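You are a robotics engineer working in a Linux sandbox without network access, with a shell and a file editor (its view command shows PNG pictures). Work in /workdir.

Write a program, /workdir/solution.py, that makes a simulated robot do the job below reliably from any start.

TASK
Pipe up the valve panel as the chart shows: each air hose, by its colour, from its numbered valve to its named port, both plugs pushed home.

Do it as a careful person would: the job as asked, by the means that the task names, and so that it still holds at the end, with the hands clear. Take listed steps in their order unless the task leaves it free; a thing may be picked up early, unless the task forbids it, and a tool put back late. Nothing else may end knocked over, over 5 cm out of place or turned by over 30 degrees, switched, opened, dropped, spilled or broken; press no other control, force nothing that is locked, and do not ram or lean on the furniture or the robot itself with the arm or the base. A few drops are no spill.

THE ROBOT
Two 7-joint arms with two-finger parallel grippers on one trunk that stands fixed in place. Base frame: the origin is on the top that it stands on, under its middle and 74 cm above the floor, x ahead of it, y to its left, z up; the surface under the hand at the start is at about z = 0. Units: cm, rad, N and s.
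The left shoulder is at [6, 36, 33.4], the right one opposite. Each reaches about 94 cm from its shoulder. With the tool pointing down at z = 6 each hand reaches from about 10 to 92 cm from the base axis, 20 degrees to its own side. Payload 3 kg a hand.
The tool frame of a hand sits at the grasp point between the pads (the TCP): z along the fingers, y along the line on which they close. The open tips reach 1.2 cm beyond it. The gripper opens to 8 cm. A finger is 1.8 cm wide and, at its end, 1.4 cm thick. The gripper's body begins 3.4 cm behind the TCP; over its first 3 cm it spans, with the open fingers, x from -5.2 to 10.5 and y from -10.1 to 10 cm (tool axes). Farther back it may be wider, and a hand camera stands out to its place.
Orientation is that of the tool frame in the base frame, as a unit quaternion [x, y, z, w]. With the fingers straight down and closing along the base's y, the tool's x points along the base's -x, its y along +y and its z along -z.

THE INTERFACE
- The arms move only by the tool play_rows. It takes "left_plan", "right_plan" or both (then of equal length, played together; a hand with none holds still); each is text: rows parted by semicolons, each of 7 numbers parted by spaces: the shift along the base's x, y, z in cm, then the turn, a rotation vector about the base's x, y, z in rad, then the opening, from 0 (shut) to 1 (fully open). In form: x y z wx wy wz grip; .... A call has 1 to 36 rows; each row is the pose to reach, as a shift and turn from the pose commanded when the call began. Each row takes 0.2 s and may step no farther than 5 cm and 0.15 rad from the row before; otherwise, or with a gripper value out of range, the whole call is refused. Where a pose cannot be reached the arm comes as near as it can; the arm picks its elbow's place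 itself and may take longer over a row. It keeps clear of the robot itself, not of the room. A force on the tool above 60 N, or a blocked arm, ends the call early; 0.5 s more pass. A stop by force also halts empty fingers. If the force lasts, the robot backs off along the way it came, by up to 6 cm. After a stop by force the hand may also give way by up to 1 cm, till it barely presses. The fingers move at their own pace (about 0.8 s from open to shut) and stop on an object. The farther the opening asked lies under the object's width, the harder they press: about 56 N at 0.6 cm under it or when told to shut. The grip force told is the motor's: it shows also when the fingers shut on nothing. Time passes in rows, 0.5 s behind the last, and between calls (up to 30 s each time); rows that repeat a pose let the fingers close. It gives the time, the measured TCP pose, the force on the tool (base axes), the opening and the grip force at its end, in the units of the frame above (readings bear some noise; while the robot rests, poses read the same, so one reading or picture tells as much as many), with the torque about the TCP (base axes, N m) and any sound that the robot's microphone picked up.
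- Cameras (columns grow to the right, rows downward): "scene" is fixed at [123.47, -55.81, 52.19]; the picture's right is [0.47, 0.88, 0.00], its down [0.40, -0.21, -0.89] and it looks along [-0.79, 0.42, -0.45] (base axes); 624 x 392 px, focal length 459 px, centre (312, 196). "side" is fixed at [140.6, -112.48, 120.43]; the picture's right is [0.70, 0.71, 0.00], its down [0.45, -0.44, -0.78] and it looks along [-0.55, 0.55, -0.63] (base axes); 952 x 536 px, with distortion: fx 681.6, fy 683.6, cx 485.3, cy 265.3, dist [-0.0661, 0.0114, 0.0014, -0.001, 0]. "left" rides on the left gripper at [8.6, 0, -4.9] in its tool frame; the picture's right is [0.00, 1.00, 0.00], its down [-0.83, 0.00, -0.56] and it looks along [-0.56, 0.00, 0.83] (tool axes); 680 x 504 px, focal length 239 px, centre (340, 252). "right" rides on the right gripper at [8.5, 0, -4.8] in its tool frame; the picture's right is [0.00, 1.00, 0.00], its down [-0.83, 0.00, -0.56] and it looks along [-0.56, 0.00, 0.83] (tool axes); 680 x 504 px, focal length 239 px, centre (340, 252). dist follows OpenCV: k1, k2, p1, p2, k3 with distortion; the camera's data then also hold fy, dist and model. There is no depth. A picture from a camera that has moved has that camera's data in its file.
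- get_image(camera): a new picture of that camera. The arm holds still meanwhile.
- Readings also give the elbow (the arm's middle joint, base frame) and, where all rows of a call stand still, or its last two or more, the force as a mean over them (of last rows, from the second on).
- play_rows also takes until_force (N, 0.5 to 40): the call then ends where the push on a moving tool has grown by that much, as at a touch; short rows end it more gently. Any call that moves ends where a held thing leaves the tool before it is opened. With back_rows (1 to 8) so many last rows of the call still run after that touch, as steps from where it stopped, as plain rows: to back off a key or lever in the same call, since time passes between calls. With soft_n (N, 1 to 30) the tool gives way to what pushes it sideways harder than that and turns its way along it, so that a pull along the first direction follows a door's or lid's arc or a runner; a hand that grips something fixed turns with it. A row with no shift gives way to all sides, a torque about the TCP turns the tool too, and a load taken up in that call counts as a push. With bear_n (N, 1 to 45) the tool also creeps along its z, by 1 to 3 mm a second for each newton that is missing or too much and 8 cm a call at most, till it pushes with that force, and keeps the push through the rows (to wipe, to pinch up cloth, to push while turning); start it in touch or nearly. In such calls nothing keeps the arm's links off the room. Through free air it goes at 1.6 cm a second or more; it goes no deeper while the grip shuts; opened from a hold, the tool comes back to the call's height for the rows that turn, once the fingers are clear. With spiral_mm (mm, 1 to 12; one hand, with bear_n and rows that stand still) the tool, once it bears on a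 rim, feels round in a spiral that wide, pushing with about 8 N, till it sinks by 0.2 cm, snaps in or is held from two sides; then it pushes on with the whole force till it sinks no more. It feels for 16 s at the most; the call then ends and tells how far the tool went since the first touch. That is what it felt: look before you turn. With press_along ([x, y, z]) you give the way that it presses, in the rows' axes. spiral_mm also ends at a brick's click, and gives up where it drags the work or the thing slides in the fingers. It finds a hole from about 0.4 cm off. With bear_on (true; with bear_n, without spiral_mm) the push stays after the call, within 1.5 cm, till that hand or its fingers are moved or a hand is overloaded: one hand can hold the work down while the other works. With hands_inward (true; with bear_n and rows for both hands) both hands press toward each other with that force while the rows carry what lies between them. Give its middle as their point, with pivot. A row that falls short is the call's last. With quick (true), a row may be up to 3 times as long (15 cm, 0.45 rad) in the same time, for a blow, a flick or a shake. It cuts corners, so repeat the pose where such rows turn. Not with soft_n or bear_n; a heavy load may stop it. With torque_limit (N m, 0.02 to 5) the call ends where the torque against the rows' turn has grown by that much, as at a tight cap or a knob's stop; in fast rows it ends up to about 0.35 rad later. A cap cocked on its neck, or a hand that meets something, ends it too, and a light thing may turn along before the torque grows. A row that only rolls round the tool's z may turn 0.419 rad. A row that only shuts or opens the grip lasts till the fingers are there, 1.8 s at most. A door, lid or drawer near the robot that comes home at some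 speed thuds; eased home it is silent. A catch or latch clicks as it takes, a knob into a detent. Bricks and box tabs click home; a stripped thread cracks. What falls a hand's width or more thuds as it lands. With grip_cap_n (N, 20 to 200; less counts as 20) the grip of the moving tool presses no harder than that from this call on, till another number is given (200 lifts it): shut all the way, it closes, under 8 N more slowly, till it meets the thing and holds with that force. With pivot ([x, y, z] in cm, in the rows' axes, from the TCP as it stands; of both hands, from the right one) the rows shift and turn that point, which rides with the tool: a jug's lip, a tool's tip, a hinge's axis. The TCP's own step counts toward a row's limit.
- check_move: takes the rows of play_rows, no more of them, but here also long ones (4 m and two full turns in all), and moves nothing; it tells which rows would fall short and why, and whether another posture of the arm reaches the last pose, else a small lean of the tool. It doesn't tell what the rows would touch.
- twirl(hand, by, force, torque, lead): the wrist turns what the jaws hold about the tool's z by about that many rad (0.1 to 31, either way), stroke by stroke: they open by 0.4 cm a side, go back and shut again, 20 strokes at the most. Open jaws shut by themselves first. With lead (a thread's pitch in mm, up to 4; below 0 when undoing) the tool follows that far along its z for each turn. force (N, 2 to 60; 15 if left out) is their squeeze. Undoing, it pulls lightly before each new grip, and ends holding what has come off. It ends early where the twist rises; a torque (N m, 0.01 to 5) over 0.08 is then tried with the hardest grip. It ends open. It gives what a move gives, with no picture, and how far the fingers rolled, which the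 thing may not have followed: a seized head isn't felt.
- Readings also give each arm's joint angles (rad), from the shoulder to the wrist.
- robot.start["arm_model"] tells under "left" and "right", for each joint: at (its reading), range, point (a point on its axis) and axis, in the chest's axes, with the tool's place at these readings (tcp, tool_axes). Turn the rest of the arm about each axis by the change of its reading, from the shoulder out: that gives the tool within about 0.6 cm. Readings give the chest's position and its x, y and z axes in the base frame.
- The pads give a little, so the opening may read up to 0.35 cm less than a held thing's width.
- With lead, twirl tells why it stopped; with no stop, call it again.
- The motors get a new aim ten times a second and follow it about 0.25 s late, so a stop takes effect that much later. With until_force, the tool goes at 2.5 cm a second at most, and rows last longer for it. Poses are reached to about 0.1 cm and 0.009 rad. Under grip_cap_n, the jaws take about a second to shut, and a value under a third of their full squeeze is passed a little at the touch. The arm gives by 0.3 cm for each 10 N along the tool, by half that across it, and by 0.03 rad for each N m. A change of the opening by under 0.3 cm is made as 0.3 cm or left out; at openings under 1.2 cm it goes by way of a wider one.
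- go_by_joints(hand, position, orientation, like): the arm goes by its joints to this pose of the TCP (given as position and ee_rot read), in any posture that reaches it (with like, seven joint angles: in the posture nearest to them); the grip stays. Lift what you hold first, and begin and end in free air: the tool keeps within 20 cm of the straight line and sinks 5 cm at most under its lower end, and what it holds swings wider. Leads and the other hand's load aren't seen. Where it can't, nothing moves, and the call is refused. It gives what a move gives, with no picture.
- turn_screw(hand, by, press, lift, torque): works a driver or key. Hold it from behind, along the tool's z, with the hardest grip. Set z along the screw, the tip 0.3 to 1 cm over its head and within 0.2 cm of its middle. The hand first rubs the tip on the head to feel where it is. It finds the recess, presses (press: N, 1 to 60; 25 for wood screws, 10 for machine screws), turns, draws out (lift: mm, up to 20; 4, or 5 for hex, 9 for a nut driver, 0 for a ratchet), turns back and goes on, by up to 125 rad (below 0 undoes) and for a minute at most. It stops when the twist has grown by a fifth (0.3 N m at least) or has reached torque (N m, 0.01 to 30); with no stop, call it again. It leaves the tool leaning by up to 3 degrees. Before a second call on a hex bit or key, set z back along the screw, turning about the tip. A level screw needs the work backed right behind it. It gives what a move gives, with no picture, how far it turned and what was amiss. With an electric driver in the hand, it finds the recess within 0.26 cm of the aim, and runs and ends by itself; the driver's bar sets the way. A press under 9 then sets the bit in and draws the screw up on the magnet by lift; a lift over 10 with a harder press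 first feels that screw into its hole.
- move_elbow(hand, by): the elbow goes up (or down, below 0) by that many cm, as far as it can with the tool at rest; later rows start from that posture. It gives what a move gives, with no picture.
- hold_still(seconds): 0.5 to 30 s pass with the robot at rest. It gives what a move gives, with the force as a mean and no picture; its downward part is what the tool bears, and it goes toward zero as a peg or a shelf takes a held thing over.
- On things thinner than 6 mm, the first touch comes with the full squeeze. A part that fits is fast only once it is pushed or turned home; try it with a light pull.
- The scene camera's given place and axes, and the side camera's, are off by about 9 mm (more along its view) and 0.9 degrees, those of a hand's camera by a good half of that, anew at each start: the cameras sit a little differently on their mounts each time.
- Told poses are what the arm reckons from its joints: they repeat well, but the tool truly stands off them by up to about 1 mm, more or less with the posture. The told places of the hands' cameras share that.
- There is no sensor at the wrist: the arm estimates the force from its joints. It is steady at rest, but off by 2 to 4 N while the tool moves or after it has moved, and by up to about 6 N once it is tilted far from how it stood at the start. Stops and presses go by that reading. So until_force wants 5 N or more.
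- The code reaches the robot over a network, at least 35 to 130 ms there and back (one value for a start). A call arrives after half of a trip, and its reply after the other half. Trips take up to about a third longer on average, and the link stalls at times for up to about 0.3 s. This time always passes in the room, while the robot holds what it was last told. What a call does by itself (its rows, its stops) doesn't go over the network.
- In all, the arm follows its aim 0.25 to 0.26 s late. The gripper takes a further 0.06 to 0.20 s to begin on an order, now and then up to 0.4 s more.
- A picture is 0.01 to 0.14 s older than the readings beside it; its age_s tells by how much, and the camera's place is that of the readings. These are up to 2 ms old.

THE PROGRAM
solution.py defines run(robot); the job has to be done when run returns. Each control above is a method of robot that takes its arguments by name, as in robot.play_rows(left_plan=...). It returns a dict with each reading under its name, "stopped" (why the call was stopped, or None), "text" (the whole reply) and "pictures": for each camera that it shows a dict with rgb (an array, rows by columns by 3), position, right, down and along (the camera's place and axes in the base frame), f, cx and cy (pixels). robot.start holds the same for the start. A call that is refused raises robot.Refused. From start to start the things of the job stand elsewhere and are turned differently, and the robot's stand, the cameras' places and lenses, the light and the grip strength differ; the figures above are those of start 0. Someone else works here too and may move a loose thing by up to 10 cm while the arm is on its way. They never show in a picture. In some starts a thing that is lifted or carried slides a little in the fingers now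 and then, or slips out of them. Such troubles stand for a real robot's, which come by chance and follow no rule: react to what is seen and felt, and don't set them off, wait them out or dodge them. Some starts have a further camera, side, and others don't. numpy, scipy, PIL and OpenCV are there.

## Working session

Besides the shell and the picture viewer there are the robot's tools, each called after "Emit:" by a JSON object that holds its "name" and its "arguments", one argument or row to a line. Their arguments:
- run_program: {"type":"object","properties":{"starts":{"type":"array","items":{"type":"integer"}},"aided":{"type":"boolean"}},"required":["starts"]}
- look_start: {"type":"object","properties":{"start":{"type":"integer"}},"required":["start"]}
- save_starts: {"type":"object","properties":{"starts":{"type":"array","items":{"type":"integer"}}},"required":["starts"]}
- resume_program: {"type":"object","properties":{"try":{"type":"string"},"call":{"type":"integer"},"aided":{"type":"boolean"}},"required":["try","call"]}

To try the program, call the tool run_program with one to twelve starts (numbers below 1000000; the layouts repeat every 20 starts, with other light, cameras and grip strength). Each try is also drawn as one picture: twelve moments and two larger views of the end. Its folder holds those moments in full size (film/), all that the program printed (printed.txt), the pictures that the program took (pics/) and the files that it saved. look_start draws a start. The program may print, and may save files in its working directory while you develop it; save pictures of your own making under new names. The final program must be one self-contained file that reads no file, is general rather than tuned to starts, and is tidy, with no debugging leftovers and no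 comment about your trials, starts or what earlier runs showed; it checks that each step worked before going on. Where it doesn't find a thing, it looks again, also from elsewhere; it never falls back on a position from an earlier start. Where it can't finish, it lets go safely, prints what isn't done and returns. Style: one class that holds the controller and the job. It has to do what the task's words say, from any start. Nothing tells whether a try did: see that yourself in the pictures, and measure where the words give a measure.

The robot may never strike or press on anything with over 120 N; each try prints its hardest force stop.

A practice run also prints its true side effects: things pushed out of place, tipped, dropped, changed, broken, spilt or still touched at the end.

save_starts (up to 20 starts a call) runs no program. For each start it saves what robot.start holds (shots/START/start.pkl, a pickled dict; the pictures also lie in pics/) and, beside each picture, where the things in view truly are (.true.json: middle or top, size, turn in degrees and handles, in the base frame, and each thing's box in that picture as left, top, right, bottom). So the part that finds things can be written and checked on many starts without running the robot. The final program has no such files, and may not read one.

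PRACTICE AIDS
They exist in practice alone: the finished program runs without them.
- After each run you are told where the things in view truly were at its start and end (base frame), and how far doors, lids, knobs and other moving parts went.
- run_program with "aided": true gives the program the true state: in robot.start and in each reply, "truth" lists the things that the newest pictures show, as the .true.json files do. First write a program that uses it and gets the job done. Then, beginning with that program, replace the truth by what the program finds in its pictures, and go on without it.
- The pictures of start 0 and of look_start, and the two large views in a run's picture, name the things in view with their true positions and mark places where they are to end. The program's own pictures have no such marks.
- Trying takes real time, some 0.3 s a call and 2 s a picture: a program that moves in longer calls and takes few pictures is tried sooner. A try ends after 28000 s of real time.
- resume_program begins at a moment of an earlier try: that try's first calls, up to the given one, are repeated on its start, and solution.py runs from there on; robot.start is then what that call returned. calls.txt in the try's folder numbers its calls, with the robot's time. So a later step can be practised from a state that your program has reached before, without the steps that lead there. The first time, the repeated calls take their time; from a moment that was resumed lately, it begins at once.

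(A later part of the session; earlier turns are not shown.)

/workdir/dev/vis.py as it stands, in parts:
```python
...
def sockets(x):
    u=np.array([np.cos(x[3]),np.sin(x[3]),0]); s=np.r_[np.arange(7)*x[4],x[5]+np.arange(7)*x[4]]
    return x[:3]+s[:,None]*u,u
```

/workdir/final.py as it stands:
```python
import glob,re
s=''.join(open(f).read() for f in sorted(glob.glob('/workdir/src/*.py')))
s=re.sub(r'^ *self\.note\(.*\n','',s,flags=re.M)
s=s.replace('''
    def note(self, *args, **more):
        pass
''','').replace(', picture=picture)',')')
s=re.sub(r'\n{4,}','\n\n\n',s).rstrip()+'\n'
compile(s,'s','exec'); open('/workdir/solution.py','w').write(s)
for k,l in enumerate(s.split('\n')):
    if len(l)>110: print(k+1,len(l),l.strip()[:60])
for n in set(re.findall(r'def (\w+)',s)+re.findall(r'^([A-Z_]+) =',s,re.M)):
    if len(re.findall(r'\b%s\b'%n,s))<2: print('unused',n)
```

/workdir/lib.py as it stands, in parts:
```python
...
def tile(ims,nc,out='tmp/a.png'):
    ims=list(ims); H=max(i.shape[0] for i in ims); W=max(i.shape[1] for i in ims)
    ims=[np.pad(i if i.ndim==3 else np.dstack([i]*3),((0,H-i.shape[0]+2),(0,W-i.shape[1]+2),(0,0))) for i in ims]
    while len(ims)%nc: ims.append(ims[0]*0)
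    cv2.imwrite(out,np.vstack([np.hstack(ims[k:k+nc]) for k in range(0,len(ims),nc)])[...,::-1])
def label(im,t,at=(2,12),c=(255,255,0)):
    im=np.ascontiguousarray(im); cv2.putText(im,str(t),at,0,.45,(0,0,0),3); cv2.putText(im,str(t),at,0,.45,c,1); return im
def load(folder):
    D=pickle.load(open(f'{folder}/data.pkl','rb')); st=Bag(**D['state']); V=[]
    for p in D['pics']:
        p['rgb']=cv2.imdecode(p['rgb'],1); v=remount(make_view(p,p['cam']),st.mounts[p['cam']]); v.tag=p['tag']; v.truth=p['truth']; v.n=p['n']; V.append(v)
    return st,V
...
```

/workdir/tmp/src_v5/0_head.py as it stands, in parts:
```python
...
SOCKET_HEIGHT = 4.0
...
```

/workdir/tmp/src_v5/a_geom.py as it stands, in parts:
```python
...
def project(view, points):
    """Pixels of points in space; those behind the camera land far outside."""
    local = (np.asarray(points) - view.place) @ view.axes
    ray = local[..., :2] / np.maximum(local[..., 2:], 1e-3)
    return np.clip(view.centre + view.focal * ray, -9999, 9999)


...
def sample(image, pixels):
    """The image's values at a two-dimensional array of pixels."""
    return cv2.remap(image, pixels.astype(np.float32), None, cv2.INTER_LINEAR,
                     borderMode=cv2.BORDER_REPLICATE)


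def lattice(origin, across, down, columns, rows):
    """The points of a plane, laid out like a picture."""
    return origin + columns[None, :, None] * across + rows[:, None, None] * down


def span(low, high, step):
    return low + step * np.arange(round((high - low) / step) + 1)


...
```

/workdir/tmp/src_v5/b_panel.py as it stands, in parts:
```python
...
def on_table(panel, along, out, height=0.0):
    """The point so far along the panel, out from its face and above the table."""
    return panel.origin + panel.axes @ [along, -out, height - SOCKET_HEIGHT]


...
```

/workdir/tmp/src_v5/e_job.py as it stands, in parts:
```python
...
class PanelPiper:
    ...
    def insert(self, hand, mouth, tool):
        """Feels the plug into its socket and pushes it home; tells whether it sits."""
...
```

```bash
cd /workdir && python3 tmp/s.py 022_start210 022_start212 | grep -E "==|OK|INSPECT" | cut -c1-200; ls runs/022_start210 | grep -v -E "^[sch]_|^o_"; 
```

```text
== 022_start210
71 t133 blu0 (-2,16,1.6) l.32 w1.5 f1.2 P20/0.02/0 OK
141 t291 bla10 (64,10,-1.3) r.50 w1.5 f1.3 OK
168 t353 bla4 (16,12,0.3) r.32 h0.5 w1.5 T95 f1.4 OK
210 t459 yel2 (-10,4,1.5) l.22 w1.5 f1.2 OK
232 t519 ora6 (16,14,1.5) r.32 h0.6 w1.3 f1. BEHIND P20/0.02/0 OK
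268 t596 gre3 (7,22,1.9) r.32 w1.5 f1.3 OK
315 t715 red1 (-6,22,1.4) l.38 w1.5 f1.2 OK
362 t832 whi5 (-6,25,1.4) l.22 w1.5 f1.3 P20/0.02/0 OK
437 t1004 ora12 (71,12,-1.2) l.32 w1.5 f1.5 OK
512 t1175 blu9 (47,12,-0.5) r.32 h0.5 w1.3 f1.1 P20/0.02/0 OK
554 t1280 yel8 (55,20,-1.5) r.32 w1.5 f1.4 OK
594 t1387 gre11 (64,15,-1.3) l.32 w1.5 f1.5 OK
634 t1483 red7 (55,21,-1.7) r.32 w1.5 f1.0 P20/0.02/0 OK
677 t1581 whi13 (57,23,-1.9) r.32 D0.28 z0.59 p0.03 h0.6 w1.3 f1.3 P20/0.02/0 OK INSPECT True 14 INSPECT True 13
859 t1954 gre11 (50,13,-1.0) l.32 h0.6 w1.4 T100 f1.1 P20/0.02/0 OK INSPECT True 14 INSPECT True 14
== 022_start212
124 t255 bla4 (-3,10,1.2) r.50 w1.5 f0.8 P28/0.03/0 OK
190 t414 yel8 (43,12,-0.6) l.32 h0.4 w1.5 f0.8 P28/0.03/0 OK
216 t468 ora12 (38,13,0.3) d0.25 r.32 D0.22 z0.48 p-0.09 h1.0 w1.4 f1.0 P28/0.03/0 OK
247 t538 ora6 (2,11,1.5) r.32 w1.5 f0.9 P20/0.02/0 OK
269 t596 blu0 (0,15,1.4) r.32 h0.5 w1.5 f0.7 P28/0.03/0 OK
295 t658 bla10 (54,11,-0.5) l.22 w1.5 T99 f1.3 BEHIND P35/-0.05/0 OK
359 t816 red7 (45,28,-1.8) l.32 w1.5 f0.8 P28/0.03/0 OK
406 t913 gre3 (14,22,2.0) l.32 h0.5 w1.5 f0.9 P20/0.02/0 OK
491 t1090 whi5 (-9,11,-2.9) d0.28 l.50 z0.39 p-0.09 cannot follow 2/24:clear-0.4 z0.33 p-0.09 h0.5 w1.3 f0.8 P35/0.12/0 OK
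596 t1287 blu9 (54,12,-1.2) l.32 h0.5 w1.5 f0.4 P35/0.03/0 OK
688 t1501 yel2 (-12,9,1.4) r.32 w1.5 f0.8 P20/0.02/0 OK
715 t1570 red1 (-17,15,1.3) r.32 w1.5 f0.8 P28/0.03/0 OK
740 t1631 whi13 (35,24,-1.6) l.22 h0.6 w1.5 f1.1 P35/0.03/0 OK
789 t1768 gre11 (24,26,1.5) l.32 w1.5 f0.8 P28/0.03/0 OK INSPECT True 14 INSPECT True 14
calls.txt
data.pkl
film
film.png
log.txt
pics
printed.txt
solution.py
```

```bash
cd /workdir && cat > tmp/v1.py <<'E'
import sys,pickle,numpy as np
sys.path.insert(0,'/workdir')
import lib
np.set_printoptions(precision=2,suppress=True,linewidth=200)
for f in sys.argv[1:]:
    d=pickle.load(open(f'/workdir/runs/{f}/data.pkl','rb'))
    P=d['state']['panel']
    print('==',f)
    hist={}
    for p in d['pics']:
        for x in p['truth'] or []:
            if 'plug' in x['name']:
                dd=np.array(x['centre'])-P.sockets
                k=np.linalg.norm(dd,axis=1).argmin()
                if np.linalg.norm(dd[k])<2.2:
                    hist.setdefault((x['name'][:5],int(k)),[]).append((p['n'],float(dd[k]@P.inward),x.get('tilt')))
    for k,v in sorted(hist.items(),key=lambda kv:kv[0][1]):
        a=np.array([y[1] for y in v]); print(k,'first n',v[0][0],'%.2f'%a[0],'last %.2f'%a[-1],'min %.2f max %.2f'%(a.min(),a.max()),v[-1][2])
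E
python3 tmp/v1.py 022_start210 022_start212 022_start215
```

```text
== 022_start210
('blue ', 0) first n 93 -0.73 last -0.73 min -0.73 max -0.73 90
('red h', 1) first n 336 -0.94 last -0.94 min -0.94 max -0.94 90
('yello', 2) first n 229 -0.86 last -0.86 min -0.86 max -0.86 90
('green', 3) first n 286 -0.78 last -0.78 min -0.78 max -0.78 90
('black', 4) first n 188 -0.78 last -0.78 min -0.78 max -0.78 90
('red h', 7) first n 653 -0.77 last -0.77 min -0.77 max -0.77 90
('yello', 8) first n 571 -0.78 last -0.78 min -0.78 max -0.78 90
('blue ', 9) first n 534 -0.70 last -0.80 min -0.80 max -0.70 90
('black', 10) first n 159 -0.91 last -0.91 min -0.92 max -0.91 91
('green', 11) first n 612 -0.73 last -0.73 min -0.73 max -0.73 91
== 022_start212
('blue ', 0) first n 292 -0.79 last -0.78 min -0.79 max -0.78 90
('red h', 1) first n 737 -0.78 last -0.78 min -0.78 max -0.78 90
('yello', 2) first n 712 -0.77 last -0.77 min -0.77 max -0.77 90
('green', 3) first n 427 -0.95 last -0.95 min -0.95 max -0.95 90
('black', 4) first n 145 -0.84 last -0.84 min -0.84 max -0.84 91
('red h', 7) first n 383 -0.84 last -0.84 min -0.84 max -0.84 90
('yello', 8) first n 213 -0.82 last -0.82 min -0.82 max -0.82 90
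('blue ', 9) first n 620 -0.81 last -0.81 min -0.81 max -0.81 90
('black', 10) first n 334 -0.80 last -0.80 min -0.80 max -0.80 91
('green', 11) first n 809 -0.79 last -0.79 min -0.79 max -0.79 89
== 022_start215
('blue ', 0) first n 442 -0.77 last -0.77 min -0.77 max -0.77 90
('red h', 1) first n 383 -0.77 last -0.77 min -0.77 max -0.77 90
('yello', 2) first n 180 -0.77 last -0.76 min -0.77 max -0.76 90
('green', 3) first n 466 -0.76 last -0.76 min -0.76 max -0.76 89
('black', 4) first n 419 -0.74 last -0.74 min -0.74 max -0.74 90
('red h', 7) first n 517 -0.82 last -0.82 min -0.82 max -0.82 89
('yello', 8) first n 279 -0.80 last -0.80 min -0.80 max -0.80 90
('blue ', 9) first n 131 -0.80 last -0.80 min -0.80 max -0.80 91
('black', 10) first n 236 -0.88 last -0.90 min -0.90 max -0.88 90
('green', 11) first n 206 -0.78 last -0.78 min -0.78 max -0.78 90
```

```bash
cd /workdir && awk '$1>=325 && $1<=336 || ($1=="#" && $2>=325 && $2<=336)' runs/022_start210/log.txt | sed -E 's/q \[[^]]*\]//' | cut -c1-330; echo; awk '$1>=416 && $1<=427 || ($1=="#" && $2>=416 && $2<=427)' runs/022_start212/log.txt | sed -E 's/q \[[^]]*\]//' | cut -c1-330
```

```text
325 734.0 play l [30.82, 53.69, 3.14] F [0.0, -1.4, 1.3] w 2.34   {'until_force': 14}  
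326 738.0 play l [30.84, 53.65, 1.03] F [-0.6, 0.1, -1.0] w 2.34   {'until_force': 7}  stopped in row 17 (left hand): the force on the tool changed by as much as was asked; the commanded pose now lies on the row's line, as far along as t
327 738.9 play l [30.93, 53.72, 1.11] F [-0.9, 0.1, -0.2] w 2.34     
328 740.5 play l [30.92, 53.72, 1.11] F [-1.0, 0.4, -0.1] w 1.5     
#    328 touch -0.00 1.50 inhand (0.96 -0.04 -0.81) tilt 90
329 753.6 play l [46.61, 41.89, 4.42] F [-1.0, 0.0, 0.5] w 1.5   {'until_force': 18}  
#    329 carried True 1.50 inhand (1.01 -0.04 -0.92) tilt 90
330 754.6 play l [47.21, 41.88, 4.4] F [-0.7, 1.1, 1.4] w 1.5     
331 761.6 play l [49.06, 41.69, 4.38] F [-1.3, 0.6, 0.4] w 1.5   {'bear_n': 12, 'spiral_mm': 5} ['heard: snap'] stopped in row 5 (left hand): it sank and bears again, or is held from two sides; the commanded pose is now the measured one
#    331 felt 0 [-0.1   1.23 -0.01] inhand (0.96 -0.05 -0.88) tilt 90
#    331 seated
332 763.2 play l [49.06, 41.69, 4.37] F [-0.6, 0.5, 0.6] w 2.4     
333 765.6 play l [48.49, 41.77, 8.75] F [-1.8, -0.9, 1.1] w 2.4   {'until_force': 14}  
334 767.4 play l [48.49, 41.77, 8.74] F [-1.7, -0.8, 1.0] w 8.0     
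335 770.1 play l [46.95, 41.96, 13.6] F [0.8, 2.7, -0.5] w 8.0   {'until_force': 14}  
336 pic 67 left snagged_side/let_go

416 929.9 play l [23.4, 11.29, 1.82] F [-0.3, 1.6, 0.3] w 1.5     
417 931.3 play l [23.39, 11.28, 1.82] F [-0.3, 1.6, 0.4] w 1.5   {'grip_cap_n': 200}  
#    417 touch 0.51 1.50 inhand (1.09 0.02 -1.02) tilt 85
418 943.0 play l [40.36, 12.13, 4.29] F [0.1, -0.2, 0.3] w 1.5   {'until_force': 18}  
#    418 carried True 1.50 inhand (1.15 -0.03 -0.89) tilt 90
419 944.0 play l [40.93, 12.03, 4.28] F [0.4, -0.8, 0.7] w 1.5     
420 950.8 play l [42.46, 11.88, 4.34] F [0.0, -1.8, 0.8] w 1.5   {'bear_n': 12, 'spiral_mm': 5}  stopped in row 5 (left hand): it sank and bears again, or is held from two sides; the commanded pose is now the measured one
#    420 felt 0 [0.05 0.92 0.07] inhand (1.04 0.05 -0.94) tilt 88
421 952.8 play l [42.85, 11.84, 4.3] F [-15.3, 4.1, 2.1] w 1.5   {'bear_n': 20} ['heard: snap'] 
#    421 push 20/0.02/0 [ -3.34 -16.1    1.4 ] True inhand (1.06 -0.02 -0.90) tilt 89
422 954.8 play l [42.87, 11.85, 4.33] F [-2.5, -0.8, 1.3] w 1.5   {'bear_n': 3}  
#    422 seated
423 956.4 play l [43.0, 11.85, 4.34] F [0.2, -0.7, 0.4] w 2.4     
424 958.8 play l [42.53, 11.94, 8.75] F [0.5, -1.0, 0.0] w 2.4   {'until_force': 14}  
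425 961.4 play l [42.53, 11.95, 8.74] F [0.5, -1.0, -0.1] w 8.0     
426 963.9 play l [41.3, 12.02, 13.29] F [0.6, -1.1, 0.5] w 8.0   {'until_force': 14}  
427 pic 71 left snagged_side/let_go
```

```bash
cd /workdir && python3 tmp/v1.py $(ls runs | grep -E "^022|^015") | grep -v == | awk '{print $(NF-5)}' | sort -n | uniq -c
```

```text
      1 -0.98
      4 -0.95
      4 -0.94
      2 -0.93
      3 -0.92
      8 -0.91
      5 -0.90
      8 -0.89
      8 -0.88
     14 -0.87
     13 -0.86
     18 -0.85
     13 -0.84
     19 -0.83
     13 -0.82
     15 -0.81
     17 -0.80
     11 -0.79
     20 -0.78
     13 -0.77
      9 -0.76
      7 -0.75
      6 -0.74
      3 -0.73
      3 -0.72
      1 -0.69
      1 -0.68
      1 -0.64
```

```bash
cd /workdir && cat dev/probe.py; python3 - <<'E'
import sys,pickle,numpy as np
sys.path.insert(0,'/workdir')
import lib
d=pickle.load(open('/workdir/runs/022_start210/data.pkl','rb'))
P=d['state']['panel']; print(P.inward,P.sockets[1],P.sockets[10])
E
sed -n 150,160p runs/022_start210/calls.txt | cut -c1-120; grep -n -E "^(15[0-9]) " runs/022_start210/log.txt | sed -E 's/q \[[^]]*\]//' | cut -c1-200
```

```text
def run(robot):
    print(robot.start["text"][:1500])
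    for cam in ("left","right","scene"):
        robot.get_image(camera=cam)
[ 0.99  -0.139  0.   ] [50.926 41.33   3.583] [44.998 -0.839  3.583]
150 308.6 s play_rows
151 310.2 s play_rows
152 322.8 s play_rows
153 323.8 s play_rows
154 330.2 s play_rows
155 331.8 s play_rows
156 334.2 s play_rows
157 336.2 s play_rows
158 338.9 s play_rows
159 339.1 s get_image
160 341.8 s go_by_joints
182:150 308.6 play r [32.76, -15.85, 1.17] F [0.8, 0.8, -0.3] w 2.24     
183:151 310.2 play r [32.77, -15.84, 1.18] F [1.1, 1.4, 0.3] w 1.5     
185:152 322.8 play r [40.75, -0.24, 4.43] F [1.5, -1.2, -0.3] w 1.5   {'until_force': 18}  
187:153 323.8 play r [41.32, -0.3, 4.37] F [2.4, 0.3, -1.1] w 1.5     
188:154 330.2 play r [43.23, -0.57, 4.48] F [-0.9, -0.1, -0.9] w 1.5   {'bear_n': 12, 'spiral_mm': 5} ['heard: snap'] stopped in row 5 (right hand): it sank and bears again, or is held from two sides;
191:155 331.8 play r [43.22, -0.57, 4.47] F [0.0, -0.1, -1.0] w 2.4     
192:156 334.2 play r [42.53, -0.51, 8.82] F [1.8, -0.1, -1.5] w 2.4   {'until_force': 14}  
193:157 336.2 play r [42.53, -0.52, 8.8] F [1.9, 0.0, -1.4] w 8.0     
194:158 338.9 play r [40.47, -0.2, 13.53] F [2.0, -1.1, -0.7] w 8.0   {'until_force': 14}  
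195:159 pic 35 right snagged_side/let_go
```

```bash
cd /workdir && cat > solution.py <<'E'
import numpy as np
def run(robot):
    inward=np.array([0.99,-0.139,0.]); sock=np.array([44.998,-0.839,3.583])
    def show(tag,r):
        t=robot.get_image(camera="right").get("truth") or []
        x=[np.array(x['centre'])-sock for x in t if x['name']=='black hose plug']
        x=min(x,key=np.linalg.norm) if x else np.zeros(3)
        print(tag,'plug %.2f'%(x@inward),'tcp %.2f'%((np.array(r['right_position'])-sock)@inward),r['right_contact_force'],[l for l in r['text'].split('\n') if l.startswith('heard')],(r.get('stopped') or '')[:60])
    show('start',robot.start)
    still='; '.join(['0 0 0 0 0 0 0']*7)
    for n in (20,3,30,3):
        show('push%d'%n,robot.play_rows(right_plan=still,press_along=inward.tolist(),bear_n=n))
    for n in (3,5,8,12,16,22):
        show('pull%d'%n,robot.play_rows(right_plan='; '.join(['0 0 0 0 0 0 0']*3),press_along=(-inward).tolist(),bear_n=n))
E
```

```text
(no output)
```

Emit:
{"name": "resume_program", "arguments": {
  "try": "022_start210",
  "call": 154,
  "aided": true
}}

```text
start 210: the program ran to its end; ended at 347 s after 21 calls; force stops 0; side effects: vp hose black b is still touched; picture: runs/023_start210/film.png
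truly, at the start (base frame, cm): blue air hose middle [32.3, 18.3, -0.1]; blue hose plug middle [36.7, 49.7, 0.3], turned -179.0 degrees; blue hose plug middle [27.9, -13.1, 0.3], turned 93.0 degrees; red air hose middle [21.5, 27.9, -0.1]; red hose plug middle [32.4, 57.5, 0.3], turned -32.0 degrees; red hose plug middle [10.6, -1.8, 0.3], turned 85.0 degrees; yellow air hose middle [45.1, 24.1, 0.0]; yellow hose plug middle [47.4, 55.0, 0.3], turned -179.0 degrees; yellow hose plug middle [34.9, -5.5, 0.3], turned -112.0 degrees; green air hose middle [26.3, 10.6, 0.1]; green hose plug middle [29.4, 40.4, 0.3], turned 32.0 degrees; green hose plug middle [11.8, -16.3, 0.3], turned 138.0 degrees; black air hose middle [38.2, 9.7, -0.1]; black hose plug middle [41.7, 40.5, 0.3], turned -20.0 degrees; black hose plug middle [31.4, -20.1, 0.3], turned 30.0 degrees; white air hose middle [20.5, 23.1, 0.1]
truly, at the end (base frame, cm): blue air hose middle [34.9, 23.2, 0.6]; blue hose plug middle [50.8, 45.7, 3.6], turned -83.0 degrees; blue hose plug middle [28.8, -7.4, 0.3], turned 147.0 degrees; red air hose middle [19.7, 25.2, -0.1]; red hose plug middle [31.3, 54.6, 0.3], turned -144.0 degrees; red hose plug middle [9.4, -4.8, 0.3], turned 116.0 degrees; yellow air hose middle [33.6, 30.9, 0.1]; yellow hose plug middle [49.2, 56.8, 0.3], turned 176.0 degrees; yellow hose plug middle [24.1, 4.4, 0.3], turned 73.0 degrees; green air hose middle [26.1, 10.8, -0.1]; green hose plug middle [29.4, 40.9, 0.3], turned 148.0 degrees; green hose plug middle [11.6, -16.4, 0.3], turned 23.0 degrees; black air hose middle [25.1, 13.6, 0.7]; black hose plug middle [37.7, 30.9, 0.3], turned -169.0 degrees; black hose plug middle [42.0, -0.4, 3.6], turned -142.0 degrees; white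 air hose middle [18.3, 20.2, 0.2]
start plug -0.91 tcp -1.78 [-0.9, -0.1, -0.9] ['heard: snap'] stopped in row 5 (right hand): it sank and bears again, or i
push20 plug -0.71 tcp -1.53 [-21.2, -1.8, 2.4] [] 
push3 plug -0.71 tcp -1.54 [-1.1, -0.1, -0.1] [] 
push30 plug -0.71 tcp -1.31 [-30.9, -2.3, 4.7] [] 
push3 plug -0.71 tcp -1.32 [-3.6, 0.0, 0.8] [] 
pull3 plug -0.71 tcp -1.32 [3.1, 1.0, -2.6] [] 
pull5 plug -0.71 tcp -1.33 [3.0, 0.4, -0.3] [] 
pull8 plug -0.71 tcp -1.35 [9.2, 0.7, -1.0] [] 
pull12 plug -0.91 tcp -1.49 [10.4, 0.5, -3.8] [] 
pull16 plug -1.52 tcp -2.09 [4.5, -0.5, 0.0] [] 
pull22 plug -3.03 tcp -3.56 [1.8, 0.5, -0.7] ['heard: pop']
```

```bash
cd /workdir && python3 final.py
cat > tmp/v2.py <<'E'
import sys,pickle,numpy as np
sys.path.insert(0,'/workdir')
import lib
np.set_printoptions(precision=2,suppress=True,linewidth=200)
for f in sys.argv[1:]:
    try: d=pickle.load(open(f'/workdir/runs/{f}/data.pkl','rb'))
    except Exception as e: print(f,e); continue
    P=d['state']['panel']
    hist={}
    for p in d['pics']:
        for x in p['truth'] or []:
            if 'plug' in x['name']:
                dd=np.array(x['centre'])-P.sockets
                k=np.linalg.norm(dd,axis=1).argmin()
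                if np.linalg.norm(dd[k])<2.4:
                    hist.setdefault(int(k),[]).append((p['n'],float(dd[k]@P.inward),x.get('tilt')))
    last=' '.join('%3.0f'%(-100*v[-1][1]) for k,v in sorted(hist.items()))
    pulls=[]
    for k,v in sorted(hist.items()):
        a=np.array([y[1] for y in v])
        if a.max()-a[-1]>0.035: pulls.append('s%d:%.2f@%d'%(k,a.max()-a[-1],v[np.diff(a).argmin()+1][0]))
    log=open(f'/workdir/runs/{f}/log.txt').read()
    print(f,last,pulls,'pops',[l.split()[0] for l in log.split('\n') if 'pop' in l and 'heard' in l and 'pop' in l.split('heard')[1].split(']')[0]])
E
python3 tmp/v2.py $(ls runs | grep -E "^022|^015|^014")
```

```text
unused __init__
014_start1  80  83  86  78  81  78  81  84  87  79 ['s9:0.10@529'] pops []
014_start10  82  73  76  77  79  79  80  73  75  77 [] pops []
014_start11 106  76  76  75  87  80  82  81  81  80 ['s0:0.29@433'] pops []
014_start12  81  81  80  79  88  89  88  88  86  86 ['s7:0.10@807'] pops []
014_start14  79  89  87  85  85  78  78  86  86  84 [] pops []
014_start15  84  84  91  81  78  74  81  81  78  78 [] pops []
014_start17  77  82  87  72  79  81  76  81  76  81 [] pops []
014_start18  77  74  81  77  73  73  80  77  73  81 [] pops []
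014_start19  83  79  84  79  75  72  68  73  79  64 ['s2:0.10@327'] pops []
014_start4  93  90  87  84  81  76  83  83  80  77 [] pops []
014_start6  80  77  76  76  85  88  97  85  94  93 ['s0:0.10@230'] pops []
014_start8  97  75  83  81  79  77  85  73  71  79 [] pops []
015_start40  77  77  75  74  84  88  87  85  85  84 [] pops []
015_start41  72  85  78  81  75  74  78  81  75  77 ['s3:0.10@248'] pops []
015_start42  64  68  72  75  69  83  75  91  74  78 ['s9:0.10@304'] pops []
015_start43  81  86  82  77  84  80  86  81  88  83 [] pops []
015_start45  98  91  85  87  90  91  94  87  90  86 [] pops []
015_start47  81  81  79  89  79  83  82  82  91  91 ['s10:0.10@294'] pops []
015_start48  79  78  87  85  84  86  85  93  92  91 ['s9:0.10@796'] pops []
015_start49  80  90  88  85  85  78  87  85  85  83 [] pops []
015_start53  88  80  83  84  87  84  85  87  89  91 ['s0:0.08@501'] pops []
015_start54  76  86  85  83  83  89  87  86  86  94 ['s9:0.10@861'] pops []
015_start56  89  83  78  81  95  82  86  81  84  89 ['s0:0.10@300'] pops []
015_start57  95  88  92  85  89  87  80  83  77  80 [] pops []
022_start113  81  83  95  86  88  82  83  94  85  87 [] pops []
022_start206  92  89  85  82  87  83  81  76  83  80 [] pops []
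022_start207  78  78  77  76  86  81  80  79  89  87 [] pops []
022_start208  82  80  79  78  77  78  76  75  84  82 [] pops []
022_start210  73  94  86  78  78  77  78  80  91  73 ['s9:0.10@675'] pops ['668']
022_start212  78  78  77  95  84  84  82  81  80  79 [] pops []
022_start214  88  88  86  84  93  78  86  74  84  82 ['s4:0.12@905'] pops []
022_start215  77  77  76  76  74  82  80  80  90  78 [] pops []
022_start216  79  82  75  80  85  80  83  78  82  76 [] pops []
022_start217  83  78  81  76  80  80  74  78  72  76 [] pops []
022_start218  83  90  87  83  80  79  87  83  79  85 [] pops []
022_start219  84  81  77  83  79  79  85  81  77  73 [] pops []
```

```bash
cd /workdir && cat tmp/t20.py; cat src/a_geom.py src/b_panel.py
```

```text
exec(open('lib.py').read())
ims=[]
for f in sorted(glob.glob('runs/015_*')):
    j,V=job(int(f.split('start')[1]),f); st,_=load(f); P=j.panel; out=[]
    for h in HANDS:
        vs=[v for v in st.socket_views if v.camera==h]; p2=find_pads(vs); p4=cv2.erode(np.uint8(p2),disc(2))>0
        for v in V:
            if v.camera==h and 'snag' in v.tag:
                c=[((v.rgb[p].max(1)>130)|(np.ptp(v.rgb[p],axis=1)>45)).sum() for p in (p2,p4)]
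                if c[0]>10: out.append('%d:%d/%d'%(v.n,*c))
    print(f[9:],*out)
    row=[]
    for v,a in zip([v for v in V if 'inspect' in v.tag][-2:],(12.6,46.8)):
        pts=lattice(on_table(P,a,0,SOCKET_HEIGHT),P.along,-P.inward,span(-15,15,.08),span(-1,5,.08))
        im=sample(v.rgb,project(v,pts)); im[round(3.7/.08),::3]=255; row.append(im)
    ims.append(label(np.hstack(row),f[14:],(2,70)))
tile(ims,2)
# ---------------------------------------------------------------- geometry and pictures


def unit(v):
    v = np.asarray(v, float)
    return v / np.linalg.norm(v, axis=-1, keepdims=True)


def level(angle):
    """The horizontal unit vector with this bearing."""
    return np.array([np.cos(angle), np.sin(angle), 0.0])


def bearing(v):
    return float(np.arctan2(v[1], v[0]))


def turn(vector):
    return Rotation.from_rotvec(vector).as_matrix()


def turn_between(start, end):
    return Rotation.from_matrix(end @ np.swapaxes(start, -1, -2)).as_rotvec()


def tool_axes(heading, lean, camera_ahead=True):
    """The tool's axes with the fingers leaning from straight down toward a heading."""
    z = np.sin(lean) * level(heading) - np.cos(lean) * UP
    x = (np.cos(lean) * level(heading) + np.sin(lean) * UP) * (1 if camera_ahead else -1)
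    return np.column_stack([x, np.cross(z, x), z])


def make_view(picture, camera):
    """A picture with its camera; pixel centres lie at whole numbers."""
    axes = np.column_stack([picture["right"], picture["down"], picture["along"]])
    return Bag(camera=camera, rgb=np.ascontiguousarray(picture["rgb"]),
               place=np.array(picture["position"], float),
               axes=Rotation.from_matrix(axes).as_matrix(),
               focal=picture["f"], centre=np.array([picture["cx"], picture["cy"]]) - 0.5)


def remount(view, error):
    """The view with its camera shifted and turned by a mounting error."""
    return Bag(**{**vars(view), "place": view.place + view.axes @ error[:3],
                  "axes": view.axes @ turn(error[3:])})


def project(view, points):
    """Pixels of points in space; those behind the camera land far outside."""
    local = (np.asarray(points) - view.place) @ view.axes
    ray = local[..., :2] / np.maximum(local[..., 2:], 1e-3)
    return np.clip(view.centre + view.focal * ray, -9999, 9999)


def in_frame(view, pixels, margin=2):
    """Which pixels lie in the part of a hand's picture that the fingers leave free."""
    size = np.array([view.rgb.shape[1], view.centre[1] + 0.33 * view.focal])
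    return ((pixels >= margin) & (pixels <= size - 1 - margin)).all(-1)


def find_pads(views):
    """The pixels that the open fingers' black pads take up in all these views of one hand."""
    dark = np.max([view.rgb for view in views], axis=(0, 3)) < 100
    below = (np.arange(len(dark)) - views[0].centre[1]) / views[0].focal
    return (cv2.erode(np.uint8(dark), disc(2)) > 0) & (abs(below - 0.46) < 0.2)[:, None]


def sample(image, pixels):
    """The image's values at a two-dimensional array of pixels."""
    return cv2.remap(image, pixels.astype(np.float32), None, cv2.INTER_LINEAR,
                     borderMode=cv2.BORDER_REPLICATE)


def lattice(origin, across, down, columns, rows):
    """The points of a plane, laid out like a picture."""
    return origin + columns[None, :, None] * across + rows[:, None, None] * down


def span(low, high, step):
    return low + step * np.arange(round((high - low) / step) + 1)


def ramp(value, zero, one):
    return np.clip((value - zero) / (one - zero), 0, 1).astype(np.float32)


def disc(radius):
    size = 2 * int(round(radius)) + 1
    return cv2.getStructuringElement(cv2.MORPH_ELLIPSE, (size, size))


# ---------------------------------------------------------------- the panel
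# Panel coordinates run from the first valve's socket: along the row, into the panel, up.


def make_panel(fit):
    """The panel from its first socket's place, its yaw, its pitch and the first port's offset."""
    along, inward = level(fit[3]), level(fit[3] + np.pi / 2)
    offsets = np.r_[np.arange(ROWS) * fit[4], fit[5] + np.arange(ROWS) * fit[4]]
    return Bag(fit=fit, origin=fit[:3], along=along, inward=inward, heading=bearing(inward),
               axes=np.column_stack([along, inward, UP]), length=offsets[-1], pitch=fit[4],
               sockets=fit[:3] + offsets[:, None] * along, table=fit[2] - SOCKET_HEIGHT,
               seated=set())


def on_table(panel, along, out, height=0.0):
    """The point so far along the panel, out from its face and above the table."""
    return panel.origin + panel.axes @ [along, -out, height - SOCKET_HEIGHT]


def above(panel, place, height):
    """The point straight over or under a place at this height above the table."""
    return np.r_[place[:2], panel.table + height]


def guess_panel(views):
    """A rough panel from overhead views, by its row of white valves with black coils; or None."""
    xs, ys = span(-10, 115, 0.5), span(-80, 80, 0.5)
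    tops = []
    for view in views:
        pixels = project(view, lattice(VALVE_TOP * UP, level(0), level(np.pi / 2), xs, ys))
        grey = sample(view.rgb, pixels).mean(-1) / np.median(view.rgb)
        tops.append(np.float32(in_frame(view, pixels) * np.clip(grey - 1, -0.6, 0.4)))
    x, y = np.meshgrid(span(-17, 17, 0.5), span(-17, 17, 0.5))
    best, found = 0.2, None
    for yaw in np.radians(np.arange(0, 360, 1.5)):
        along, depth = x * np.cos(yaw) + y * np.sin(yaw), y * np.cos(yaw) - x * np.sin(yaw)
        comb = np.cos(2 * np.pi * along / PITCH) * (abs(along) < PITCH * ROWS / 2)
        valves, coils = ramp(abs(depth - 2.7), 2.5, 2.0), ramp(abs(depth - 6.5), 1.8, 1.3)
        kernel = comb * (valves - coils) + 0.4 * np.maximum(comb, 0) * (valves - 1.45 * coils)
        score = np.max([cv2.filter2D(top, -1, 2 * kernel / abs(kernel).sum()) for top in tops], 0)
        if score.max() > best:
            best, (row, column) = score.max(), np.unravel_index(score.argmax(), score.shape)
            first = np.array([xs[column], ys[row], SOCKET_HEIGHT]) - 3 * PITCH * level(yaw)
            found = make_panel(np.r_[first, yaw, PITCH, FIRST_PORT])
    return found


def ring_pattern():
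    """An empty socket from the front: a dark bore in a blue collar in a steel ring."""
    radius = np.hypot(*np.meshgrid(span(-1.35, 1.35, 0.05), span(-1.35, 1.35, 0.05)))
    pattern = np.zeros(radius.shape + (3,)) + (30, 35, 42)
    for edge, colour in ((1.1, (160, 160, 165)), (0.8, (20, 80, 160)), (0.36, (15, 15, 15))):
        pattern += ramp(radius, edge + 0.025, edge - 0.025)[..., None] * (colour - pattern)
    return cv2.GaussianBlur(pattern.astype(np.float32), (0, 0), 1.4)


RING_PATTERN = ring_pattern()


def sockets_in_view(view, panel):
    rays = panel.sockets - view.place
    return np.flatnonzero(in_frame(view, project(view, panel.sockets), 12)
                          & (unit(rays) @ panel.inward > 0.3))


def find_rings(view, panel, wide, tall):
    """Numbers and pixels of the empty sockets that show near where the panel puts them."""
    columns, rows = span(-1.35 - wide, 1.35 + wide, 0.05), span(-1.35 - tall, 1.35 + tall, 0.05)
    numbers, pixels = [], []
    for number in sockets_in_view(view, panel):
        socket = panel.sockets[number]
        patch = sample(view.rgb, project(view, lattice(socket, panel.along, UP, columns, rows)))
        score = cv2.matchTemplate(patch.astype(np.float32), RING_PATTERN, cv2.TM_CCOEFF_NORMED)
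        row, column = np.unravel_index(score.argmax(), score.shape)
        if score.max() < 0.78 or not (0 < row < len(score) - 1 and 0 < column < len(score.T) - 1):
            continue
        fine = [(after - before) / (4 * peak - 2 * before - 2 * after) for before, peak, after
                in (score[row, column - 1:column + 2], score[row - 1:row + 2, column])]
        shift = (np.array([column, row]) + fine) * 0.05 - [wide, tall]
        numbers.append(number)
        pixels.append(project(view, socket + shift[0] * panel.along + shift[1] * UP))
    return numbers, np.array(pixels)


def adjust(panel, mounts, sightings):
    """Fits the panel and the hand cameras' mounting errors to all sightings of sockets."""
    def misfits(values):
        sockets = make_panel(values[:6]).sockets
        errors = dict(zip(HANDS, values[6:].reshape(2, 6)))
        parts = [(values[4:6] - [PITCH, FIRST_PORT]) * [0.5, 0.06],
                 values[6:] * np.tile([0.2, 0.2, 0.1, 15, 15, 15], 2)]
        for view, numbers, pixels in sightings:
            seen = project(remount(view, errors[view.camera]), sockets[numbers])
            distance = np.linalg.norm(sockets[numbers] - view.place, axis=1, keepdims=True)
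            parts.append(((seen - pixels) * np.minimum(distance, 25) / view.focal).ravel())
        return np.concatenate(parts)

    start = np.r_[panel.fit, mounts["left"], mounts["right"]]
    values = least_squares(misfits, start, loss="soft_l1", f_scale=0.1, x_scale="jac").x
    return make_panel(values[:6]), dict(zip(HANDS, values[6:].reshape(2, 6)))
```

```bash
cd /workdir && cat src/d_arm.py
```

```text
# ---------------------------------------------------------------- the arms


def make_arm(model, chest):
    """An arm's joints and links in the base frame."""
    axes = unit(model["axis"])
    cross = np.array([np.cross(np.eye(3), axis) for axis in axes])
    points = np.vstack([model["point"], model["tcp"]]) + chest
    low, high = np.array(model["range"]).T
    return Bag(at=np.array(model["at"]), low=low, high=high, axes=axes, cross=cross,
               shoulder=points[0], links=np.diff(points, axis=0),
               tool=Rotation.from_matrix(np.transpose(model["tool_axes"])).as_matrix())


def chain(arm, postures):
    """Joint points (the TCP last), joint axes and tool axes for a stack of postures."""
    change = (np.atleast_2d(postures) - arm.at)[..., None, None]
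    turns = np.eye(3) + np.sin(change) * arm.cross + (1 - np.cos(change)) * (arm.cross @ arm.cross)
    points, axes = np.empty((len(change), 8, 3)), np.empty((len(change), 7, 3))
    points[:, 0], total = arm.shoulder, np.eye(3)
    for joint in range(7):
        total = total @ turns[:, joint]
        axes[:, joint] = total @ arm.axes[joint]
        points[:, joint + 1] = points[:, joint] + total @ arm.links[joint]
    return points, axes, total @ arm.tool


def reach(arm, postures, place, tool, steps):
    """Moves postures to a tool pose by the least joint motion; also tells which got there."""
    for step in range(steps + 1):
        points, axes, now = chain(arm, postures)
        error = np.hstack([(place - points[:, 7]) / 100, turn_between(now, tool)])
        if step == steps:
            return postures, np.abs(error).max(1) < 1e-3
        jacobian = np.concatenate([np.cross(axes, points[:, 7:] - points[:, :7]) / 100, axes], 2)
        normal = jacobian.transpose(0, 2, 1) @ jacobian + 1e-4 * np.eye(6)
        move = (jacobian @ np.linalg.solve(normal, error[..., None]))[..., 0]
        move /= np.maximum(1, np.abs(move).max(1, keepdims=True) / 0.5)
        postures = np.clip(postures + move, arm.low, arm.high)


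def joint_room(arm, postures):
    """How far postures stay from the joints' ends, a stretched elbow and a folded wrist."""
    ends = np.minimum(postures - arm.low, arm.high - postures).min(-1)
    return np.minimum(ends, np.minimum(postures[..., 3] - 0.62, 2.3 - postures[..., 5]))


def postures_for(arm, place, tool):
    """A spread of postures that all give this tool pose."""
    seeds = np.random.default_rng(0).uniform([-1.6, -0.6, -1.4, 1.2, -2.6, -0.3, -3.4],
                                             [1.9, 1.1, 1.4, 2.8, 2.6, 1.4, 1.9], (64, 7))
    found, there = reach(arm, seeds, place, tool, 18)
    found = found[there & (joint_room(arm, found) > JOINT_ROOM)]
    return found[np.unique(np.round(found / 0.25), axis=0, return_index=True)[1]]


def between(poses, shift=4.0, angle=0.14):
    """Poses in even steps along straight legs, without the first."""
    steps = []
    for (start, first), (end, last) in zip(poses, poses[1:]):
        vector = turn_between(first, last)
        count = int(max(np.linalg.norm(end - start) / shift, np.linalg.norm(vector) / angle)) + 1
        steps += [(start + (end - start) * part, turn(vector * part) @ first)
                  for part in np.arange(1, count + 1) / count]
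    return steps


def hand_shape():
    """Balls (x, y, z, radius in tool axes) round the gripper's body, its box and its camera."""
    balls = [(x, y, z, 0.5) for y in span(-9.75, 9.75, 1.95) for side in (-1, 1)
             for x, z in ((1.8 * side, -3.95), (2.2 * side, -9.8))]
    balls += [(x, y, z, 0.2) for y in (-1.5, 1.5)
              for x, z in ((-3.2, -4.9), (-4.1, -4.9), (-5.0, -4.9), (-5.0, -8.2))]
    balls += [(9.2, 0, -6.5, 1.9), (6.3, 0, -7.6, 1.4), (4.0, 0, -8.6, 1.4)]
    return np.array(balls)


HAND_BALLS = hand_shape()
LINK_RADII = np.array([7, 7, 7, 6.5, 6.5, 6.5, 6.5, 6.3, 6, 5, 4.2, 5.2, 5.5, 5.2, 5, 4.6, 3, 3])


def arm_shape(arm, postures):
    """Middles of the balls round the links and round the hand, and the TCP."""
    points, axes, tool = chain(arm, postures)
    shoulder, upper, elbow, wrist, tcp = (points[:, k] for k in (0, 2, 3, 4, 7))
    back = axes[:, 4] * np.sign(((elbow - wrist) * axes[:, 4]).sum(1, keepdims=True))
    side, down = -np.sign(arm.shoulder[1]) * axes[:, 5], tool[..., 2]
    links = [shoulder + 6 * axes[:, 1], shoulder - 6 * axes[:, 1],
             0.65 * shoulder + 0.35 * upper, 0.4 * shoulder + 0.6 * upper,
             0.2 * shoulder + 0.5 * upper + 0.3 * elbow,
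             elbow + 5.5 * axes[:, 3], elbow - 5.5 * axes[:, 3],
             wrist + 31 * back, wrist + 23 * back, wrist + 16 * back + 5 * side,
             wrist + 8 * back + 8.5 * side, wrist + 8 * side, wrist,
             tcp - 20.7 * down, tcp - 24 * down, tcp - 14 * down,
             tcp + tool @ np.array([-4.2, 4.2, -12.5]), tcp + tool @ np.array([-4.2, -4.2, -12.5])]
    return np.stack(links, 1), tcp[:, None] + HAND_BALLS[:, :3] @ tool.transpose(0, 2, 1), tcp


def box_distance(points, middle, axes, half):
    beyond = np.abs((points - middle) @ axes) - half
    return np.linalg.norm(np.maximum(beyond, 0), axis=-1) + np.minimum(beyond.max(-1), 0)


def rod_distance(points, start, end, radius):
    line = np.subtract(end, start)
    part = np.clip((points - start) @ line / (line @ line), 0, 1)
    return np.linalg.norm(points - start - part[..., None] * line, axis=-1) - radius


def balls_distance(points, middles, radii):
    squares = (points ** 2).sum(-1)[..., None] + (middles ** 2).sum(-1)[..., None, :] \
        - 2 * points @ np.swapaxes(middles, -1, -2)
    return (np.sqrt(np.maximum(squares, 0)) - radii).min(-1)


def room_distance(panel, points):
    """Distance to the panel, the chart behind it, the robot's post and its arms' bases."""
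    along, depth, height = np.moveaxis((points - on_table(panel, 0, 0)) @ panel.axes, -1, 0)
    chart = np.maximum(abs(along - 30) - 31, 0.866 * abs(depth - 26.3) + 0.5 * (height - 30))
    valves = box_distance(points, on_table(panel, 3 * panel.pitch, -4.2), panel.axes,
                          [3.6 * panel.pitch, 4.2, VALVE_TOP])
    ports = box_distance(points, on_table(panel, panel.length - 3 * panel.pitch, -2.7), panel.axes,
                         [3.6 * panel.pitch, 2.7, PORT_TOP])
    mirrored = np.stack([points[..., 0], abs(points[..., 1]), points[..., 2]], -1)
    seated = (panel.sockets[sorted(panel.seated)] - panel.origin) @ panel.along
    aside = abs(along[..., None] - seated).min(-1, initial=99)
    plugs = np.linalg.norm([aside, np.minimum(depth + 2.4, 0), height - SOCKET_HEIGHT], axis=0) - 0.8
    return np.min([chart, valves, ports, plugs,
                   box_distance(points, [0, 0, 0], np.eye(3), [7, 6, 12]),
                   rod_distance(points, [-1, 0, 10], [-13, 0, 70], 3),
                   box_distance(mirrored, [1.8, 36, 0], np.eye(3), [11.4, 9.5, 14]),
                   rod_distance(mirrored, [6, 36, 0], [6, 36, 26], 7.5)], axis=0)


def hand_gap(panel, place, tool):
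    """The gap between the hand alone and the room or the table."""
    balls = place + HAND_BALLS[:, :3] @ tool.T
    return (np.minimum(room_distance(panel, balls), balls[:, 2] - panel.table)
            - HAND_BALLS[:, 3]).min()


def fingers_gap(panel, place, tool, opening):
    """The gap between the open fingers and the room."""
    corners = list(product((-1, 1), (-opening / 2 - FINGER, opening / 2 + FINGER), (1.2, -3.4)))
    return room_distance(panel, place + corners @ tool.T).min()


def fingers_drop(tool):
    """How far the fingers' lowest corner lies under the TCP."""
    return 0.9 * abs(tool[2, 0]) - 1.2 * tool[2, 2]


def standing(panel, place, tool):
    """The pose over a place in which the fingers just clear the table."""
    return above(panel, place, fingers_drop(tool) + 0.1), tool


def raised(pose, height):
    return pose[0] + height * UP, pose[1]


def hovering(pose):
    """The pose from which the hand's camera has a close look at where it is to grip."""
    place, tool = pose
    return place + 9 * UP - 7 * max(tool[2, 0], 0) * level(bearing(tool[:, 0])), tool


def cheapest(plans):
    return min(filter(None, plans), key=lambda plan: plan.cost, default=None)


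def plug_route(panel, plug, socket, grip, pick=None):
    """The poses that take a plug from where it lies into a socket."""
    lean, camera_ahead, roll = grip
    lean += np.clip(plug.pitch, -0.3, 0.15)
    axis = np.cos(plug.pitch) * level(plug.heading) + np.sin(plug.pitch) * UP
    if pick is None:
        place = plug.place - GRIP_BACK * axis
        tool = tool_axes(plug.heading, lean, camera_ahead)
        pick = raised(standing(panel, place, tool), max(place[2] - panel.table - PLUG_RADIUS, 0))
    tool = turn(roll * panel.inward) @ tool_axes(panel.heading, lean - plug.pitch, camera_ahead)
    tip = (plug.place + PLUG_TIP * axis - pick[0]) @ pick[1] * [1, 0, 1]
    mouth = panel.sockets[socket] - tool @ tip
    carry = [raised(pick, 2), (pick[0] + 8 * UP - 2 * level(plug.heading), pick[1]),
             (mouth - 4 * panel.inward + 5 * UP, tool),
             (mouth - 1.3 * panel.inward + 3 * UP, tool), (mouth - 1.2 * panel.inward, tool)]
    seat = (mouth + STEM * panel.inward, tool)
    leave = (seat[0] + 9 * UP - 2 * panel.inward, tool)
    return Bag(pick=pick, carry=carry, mouth=(mouth, tool),
               poses=[hovering(pick), raised(pick, 2), pick, *carry, seat, leave])



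def shift_route(hold, option):
    """The poses that take a hose from a hold to where it is laid down."""
    pick = hold.pose
    lay_down = (np.r_[(hold.place + option.step)[:2], pick[0][2]],
                turn((option.swing - hold.skew) * UP) @ pick[1])
    carry = [raised(pick, 2), raised(pick, 5), raised(lay_down, 6)]
    return Bag(pick=pick, carry=carry, lay_down=lay_down,
               poses=[hovering(pick), raised(pick, 2), pick, *carry, lay_down, raised(lay_down, 11)])
```

```bash
cd /workdir && cat lib.py | head -70
```

```text
import glob,pickle,sys,time,json
for _f in sorted(glob.glob('/workdir/src/*.py')): exec(compile(open(_f).read(),_f,'exec'))
np.set_printoptions(precision=3,suppress=True,linewidth=170)
def start(i): return pickle.load(open(f'/workdir/shots/{i}/start.pkl','rb'))
def tile(ims,nc,out='tmp/a.png'):
    ims=list(ims); H=max(i.shape[0] for i in ims); W=max(i.shape[1] for i in ims)
    ims=[np.pad(i if i.ndim==3 else np.dstack([i]*3),((0,H-i.shape[0]+2),(0,W-i.shape[1]+2),(0,0))) for i in ims]
    while len(ims)%nc: ims.append(ims[0]*0)
    cv2.imwrite(out,np.vstack([np.hstack(ims[k:k+nc]) for k in range(0,len(ims),nc)])[...,::-1])
def label(im,t,at=(2,12),c=(255,255,0)):
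    im=np.ascontiguousarray(im); cv2.putText(im,str(t),at,0,.45,(0,0,0),3); cv2.putText(im,str(t),at,0,.45,c,1); return im
def load(folder):
    D=pickle.load(open(f'{folder}/data.pkl','rb')); st=Bag(**D['state']); V=[]
    for p in D['pics']:
        p['rgb']=cv2.imdecode(p['rgb'],1); v=remount(make_view(p,p['cam']),st.mounts[p['cam']]); v.tag=p['tag']; v.truth=p['truth']; v.n=p['n']; V.append(v)
    return st,V
def folder(i): return sorted(glob.glob(f'/workdir/runs/00[789]_start{i}'))[-1]
COL=dict(red=(255,0,0),orange=(255,140,0),yellow=(255,255,0),green=(0,200,0),blue=(40,110,255),white=(255,255,255),black=(200,0,200))
def paint(T):
    return np.clip(sum(l[...,None]*np.array(COL[c]) for c,l in T.layers.items()),0,255).astype(np.uint8)
def px(T,p): return np.round((np.asarray(p)-T.corner)@T.axes).astype(np.int32)
def job(i,f=None):
    st,V=load(f or folder(i)); j=PanelPiper(Bag(start=start(i%20))); j.panel=make_panel(st.panel.fit); j.mounts=st.mounts; j.hands=['right','left']
    j.chart={'blue':(0,9),'red':(1,7),'yellow':(2,8),'green':(3,11),'black':(4,10),'white':(5,13),'orange':(6,12)}
    return j,V
wrap=lambda a:(a+np.pi)%(2*np.pi)-np.pi
def picviews(d,upto=10**9,lo=1):
    V=[]
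    for f in sorted(glob.glob(d+'/pics/*.png'),key=lambda f:int(f.split('/')[-1].split('_')[0])):
        n,cam=f.split('/')[-1][:-4].split('_')
        if not lo<=int(n)<=upto or cam not in HANDS: continue
        p=json.load(open(f[:-4]+'.json')); p['rgb']=cv2.imread(f)[...,::-1]; v=make_view(p,cam); v.n=int(n); V.append(v)
    return V
def rebuild(d):
    """panel and mounts of an unlogged run from its pictures; returns job and the views after calibration"""
    V=picviews(d,110); i=int(d.split('start')[-1]); j=PanelPiper(Bag(start=start(i%20)))
    j.panel=guess_panel(V[:2]); k=2; seen={h:0 for h in HANDS}
    while V[k].place[2]<28:
        seen[V[k].camera]+=j.sight_sockets(V[k],first=not seen[V[k].camera]); k+=1
    j.hands=['right','left']; j.seen=seen
    j.chart={'blue':(0,9),'red':(1,7),'yellow':(2,8),'green':(3,11),'black':(4,10),'white':(5,13),'orange':(6,12)}
    return j,[remount(v,j.mounts[v.camera]) for v in V[k:]]
```

```bash
cd /workdir && cat > tmp/v3.py <<'E'
exec(open('lib.py').read())
ims=[]
for f in sys.argv[1:]:
    st,V=load('runs/'+f); P=st.panel
    vs=[v for v in V if 'inspect' in v.tag][-2:]
    print(f,len(vs))
    for v,a in zip(vs,(12.6,46.8)):
        pts=lattice(on_table(P,a,0,SOCKET_HEIGHT),P.along,-P.inward,span(-15,15,.04),span(-1.5,5,.04))
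        im=sample(v.rgb,project(v,pts)); im[round(1.5/.04),::6]=255; ims.append(label(im,f))
tile(ims,2)
E
OMP_NUM_THREADS=1 python3 tmp/v3.py 022_start210 022_start212 014_start11 022_start215
```

```text
022_start210 2
022_start212 2
014_start11 2
022_start215 2
```

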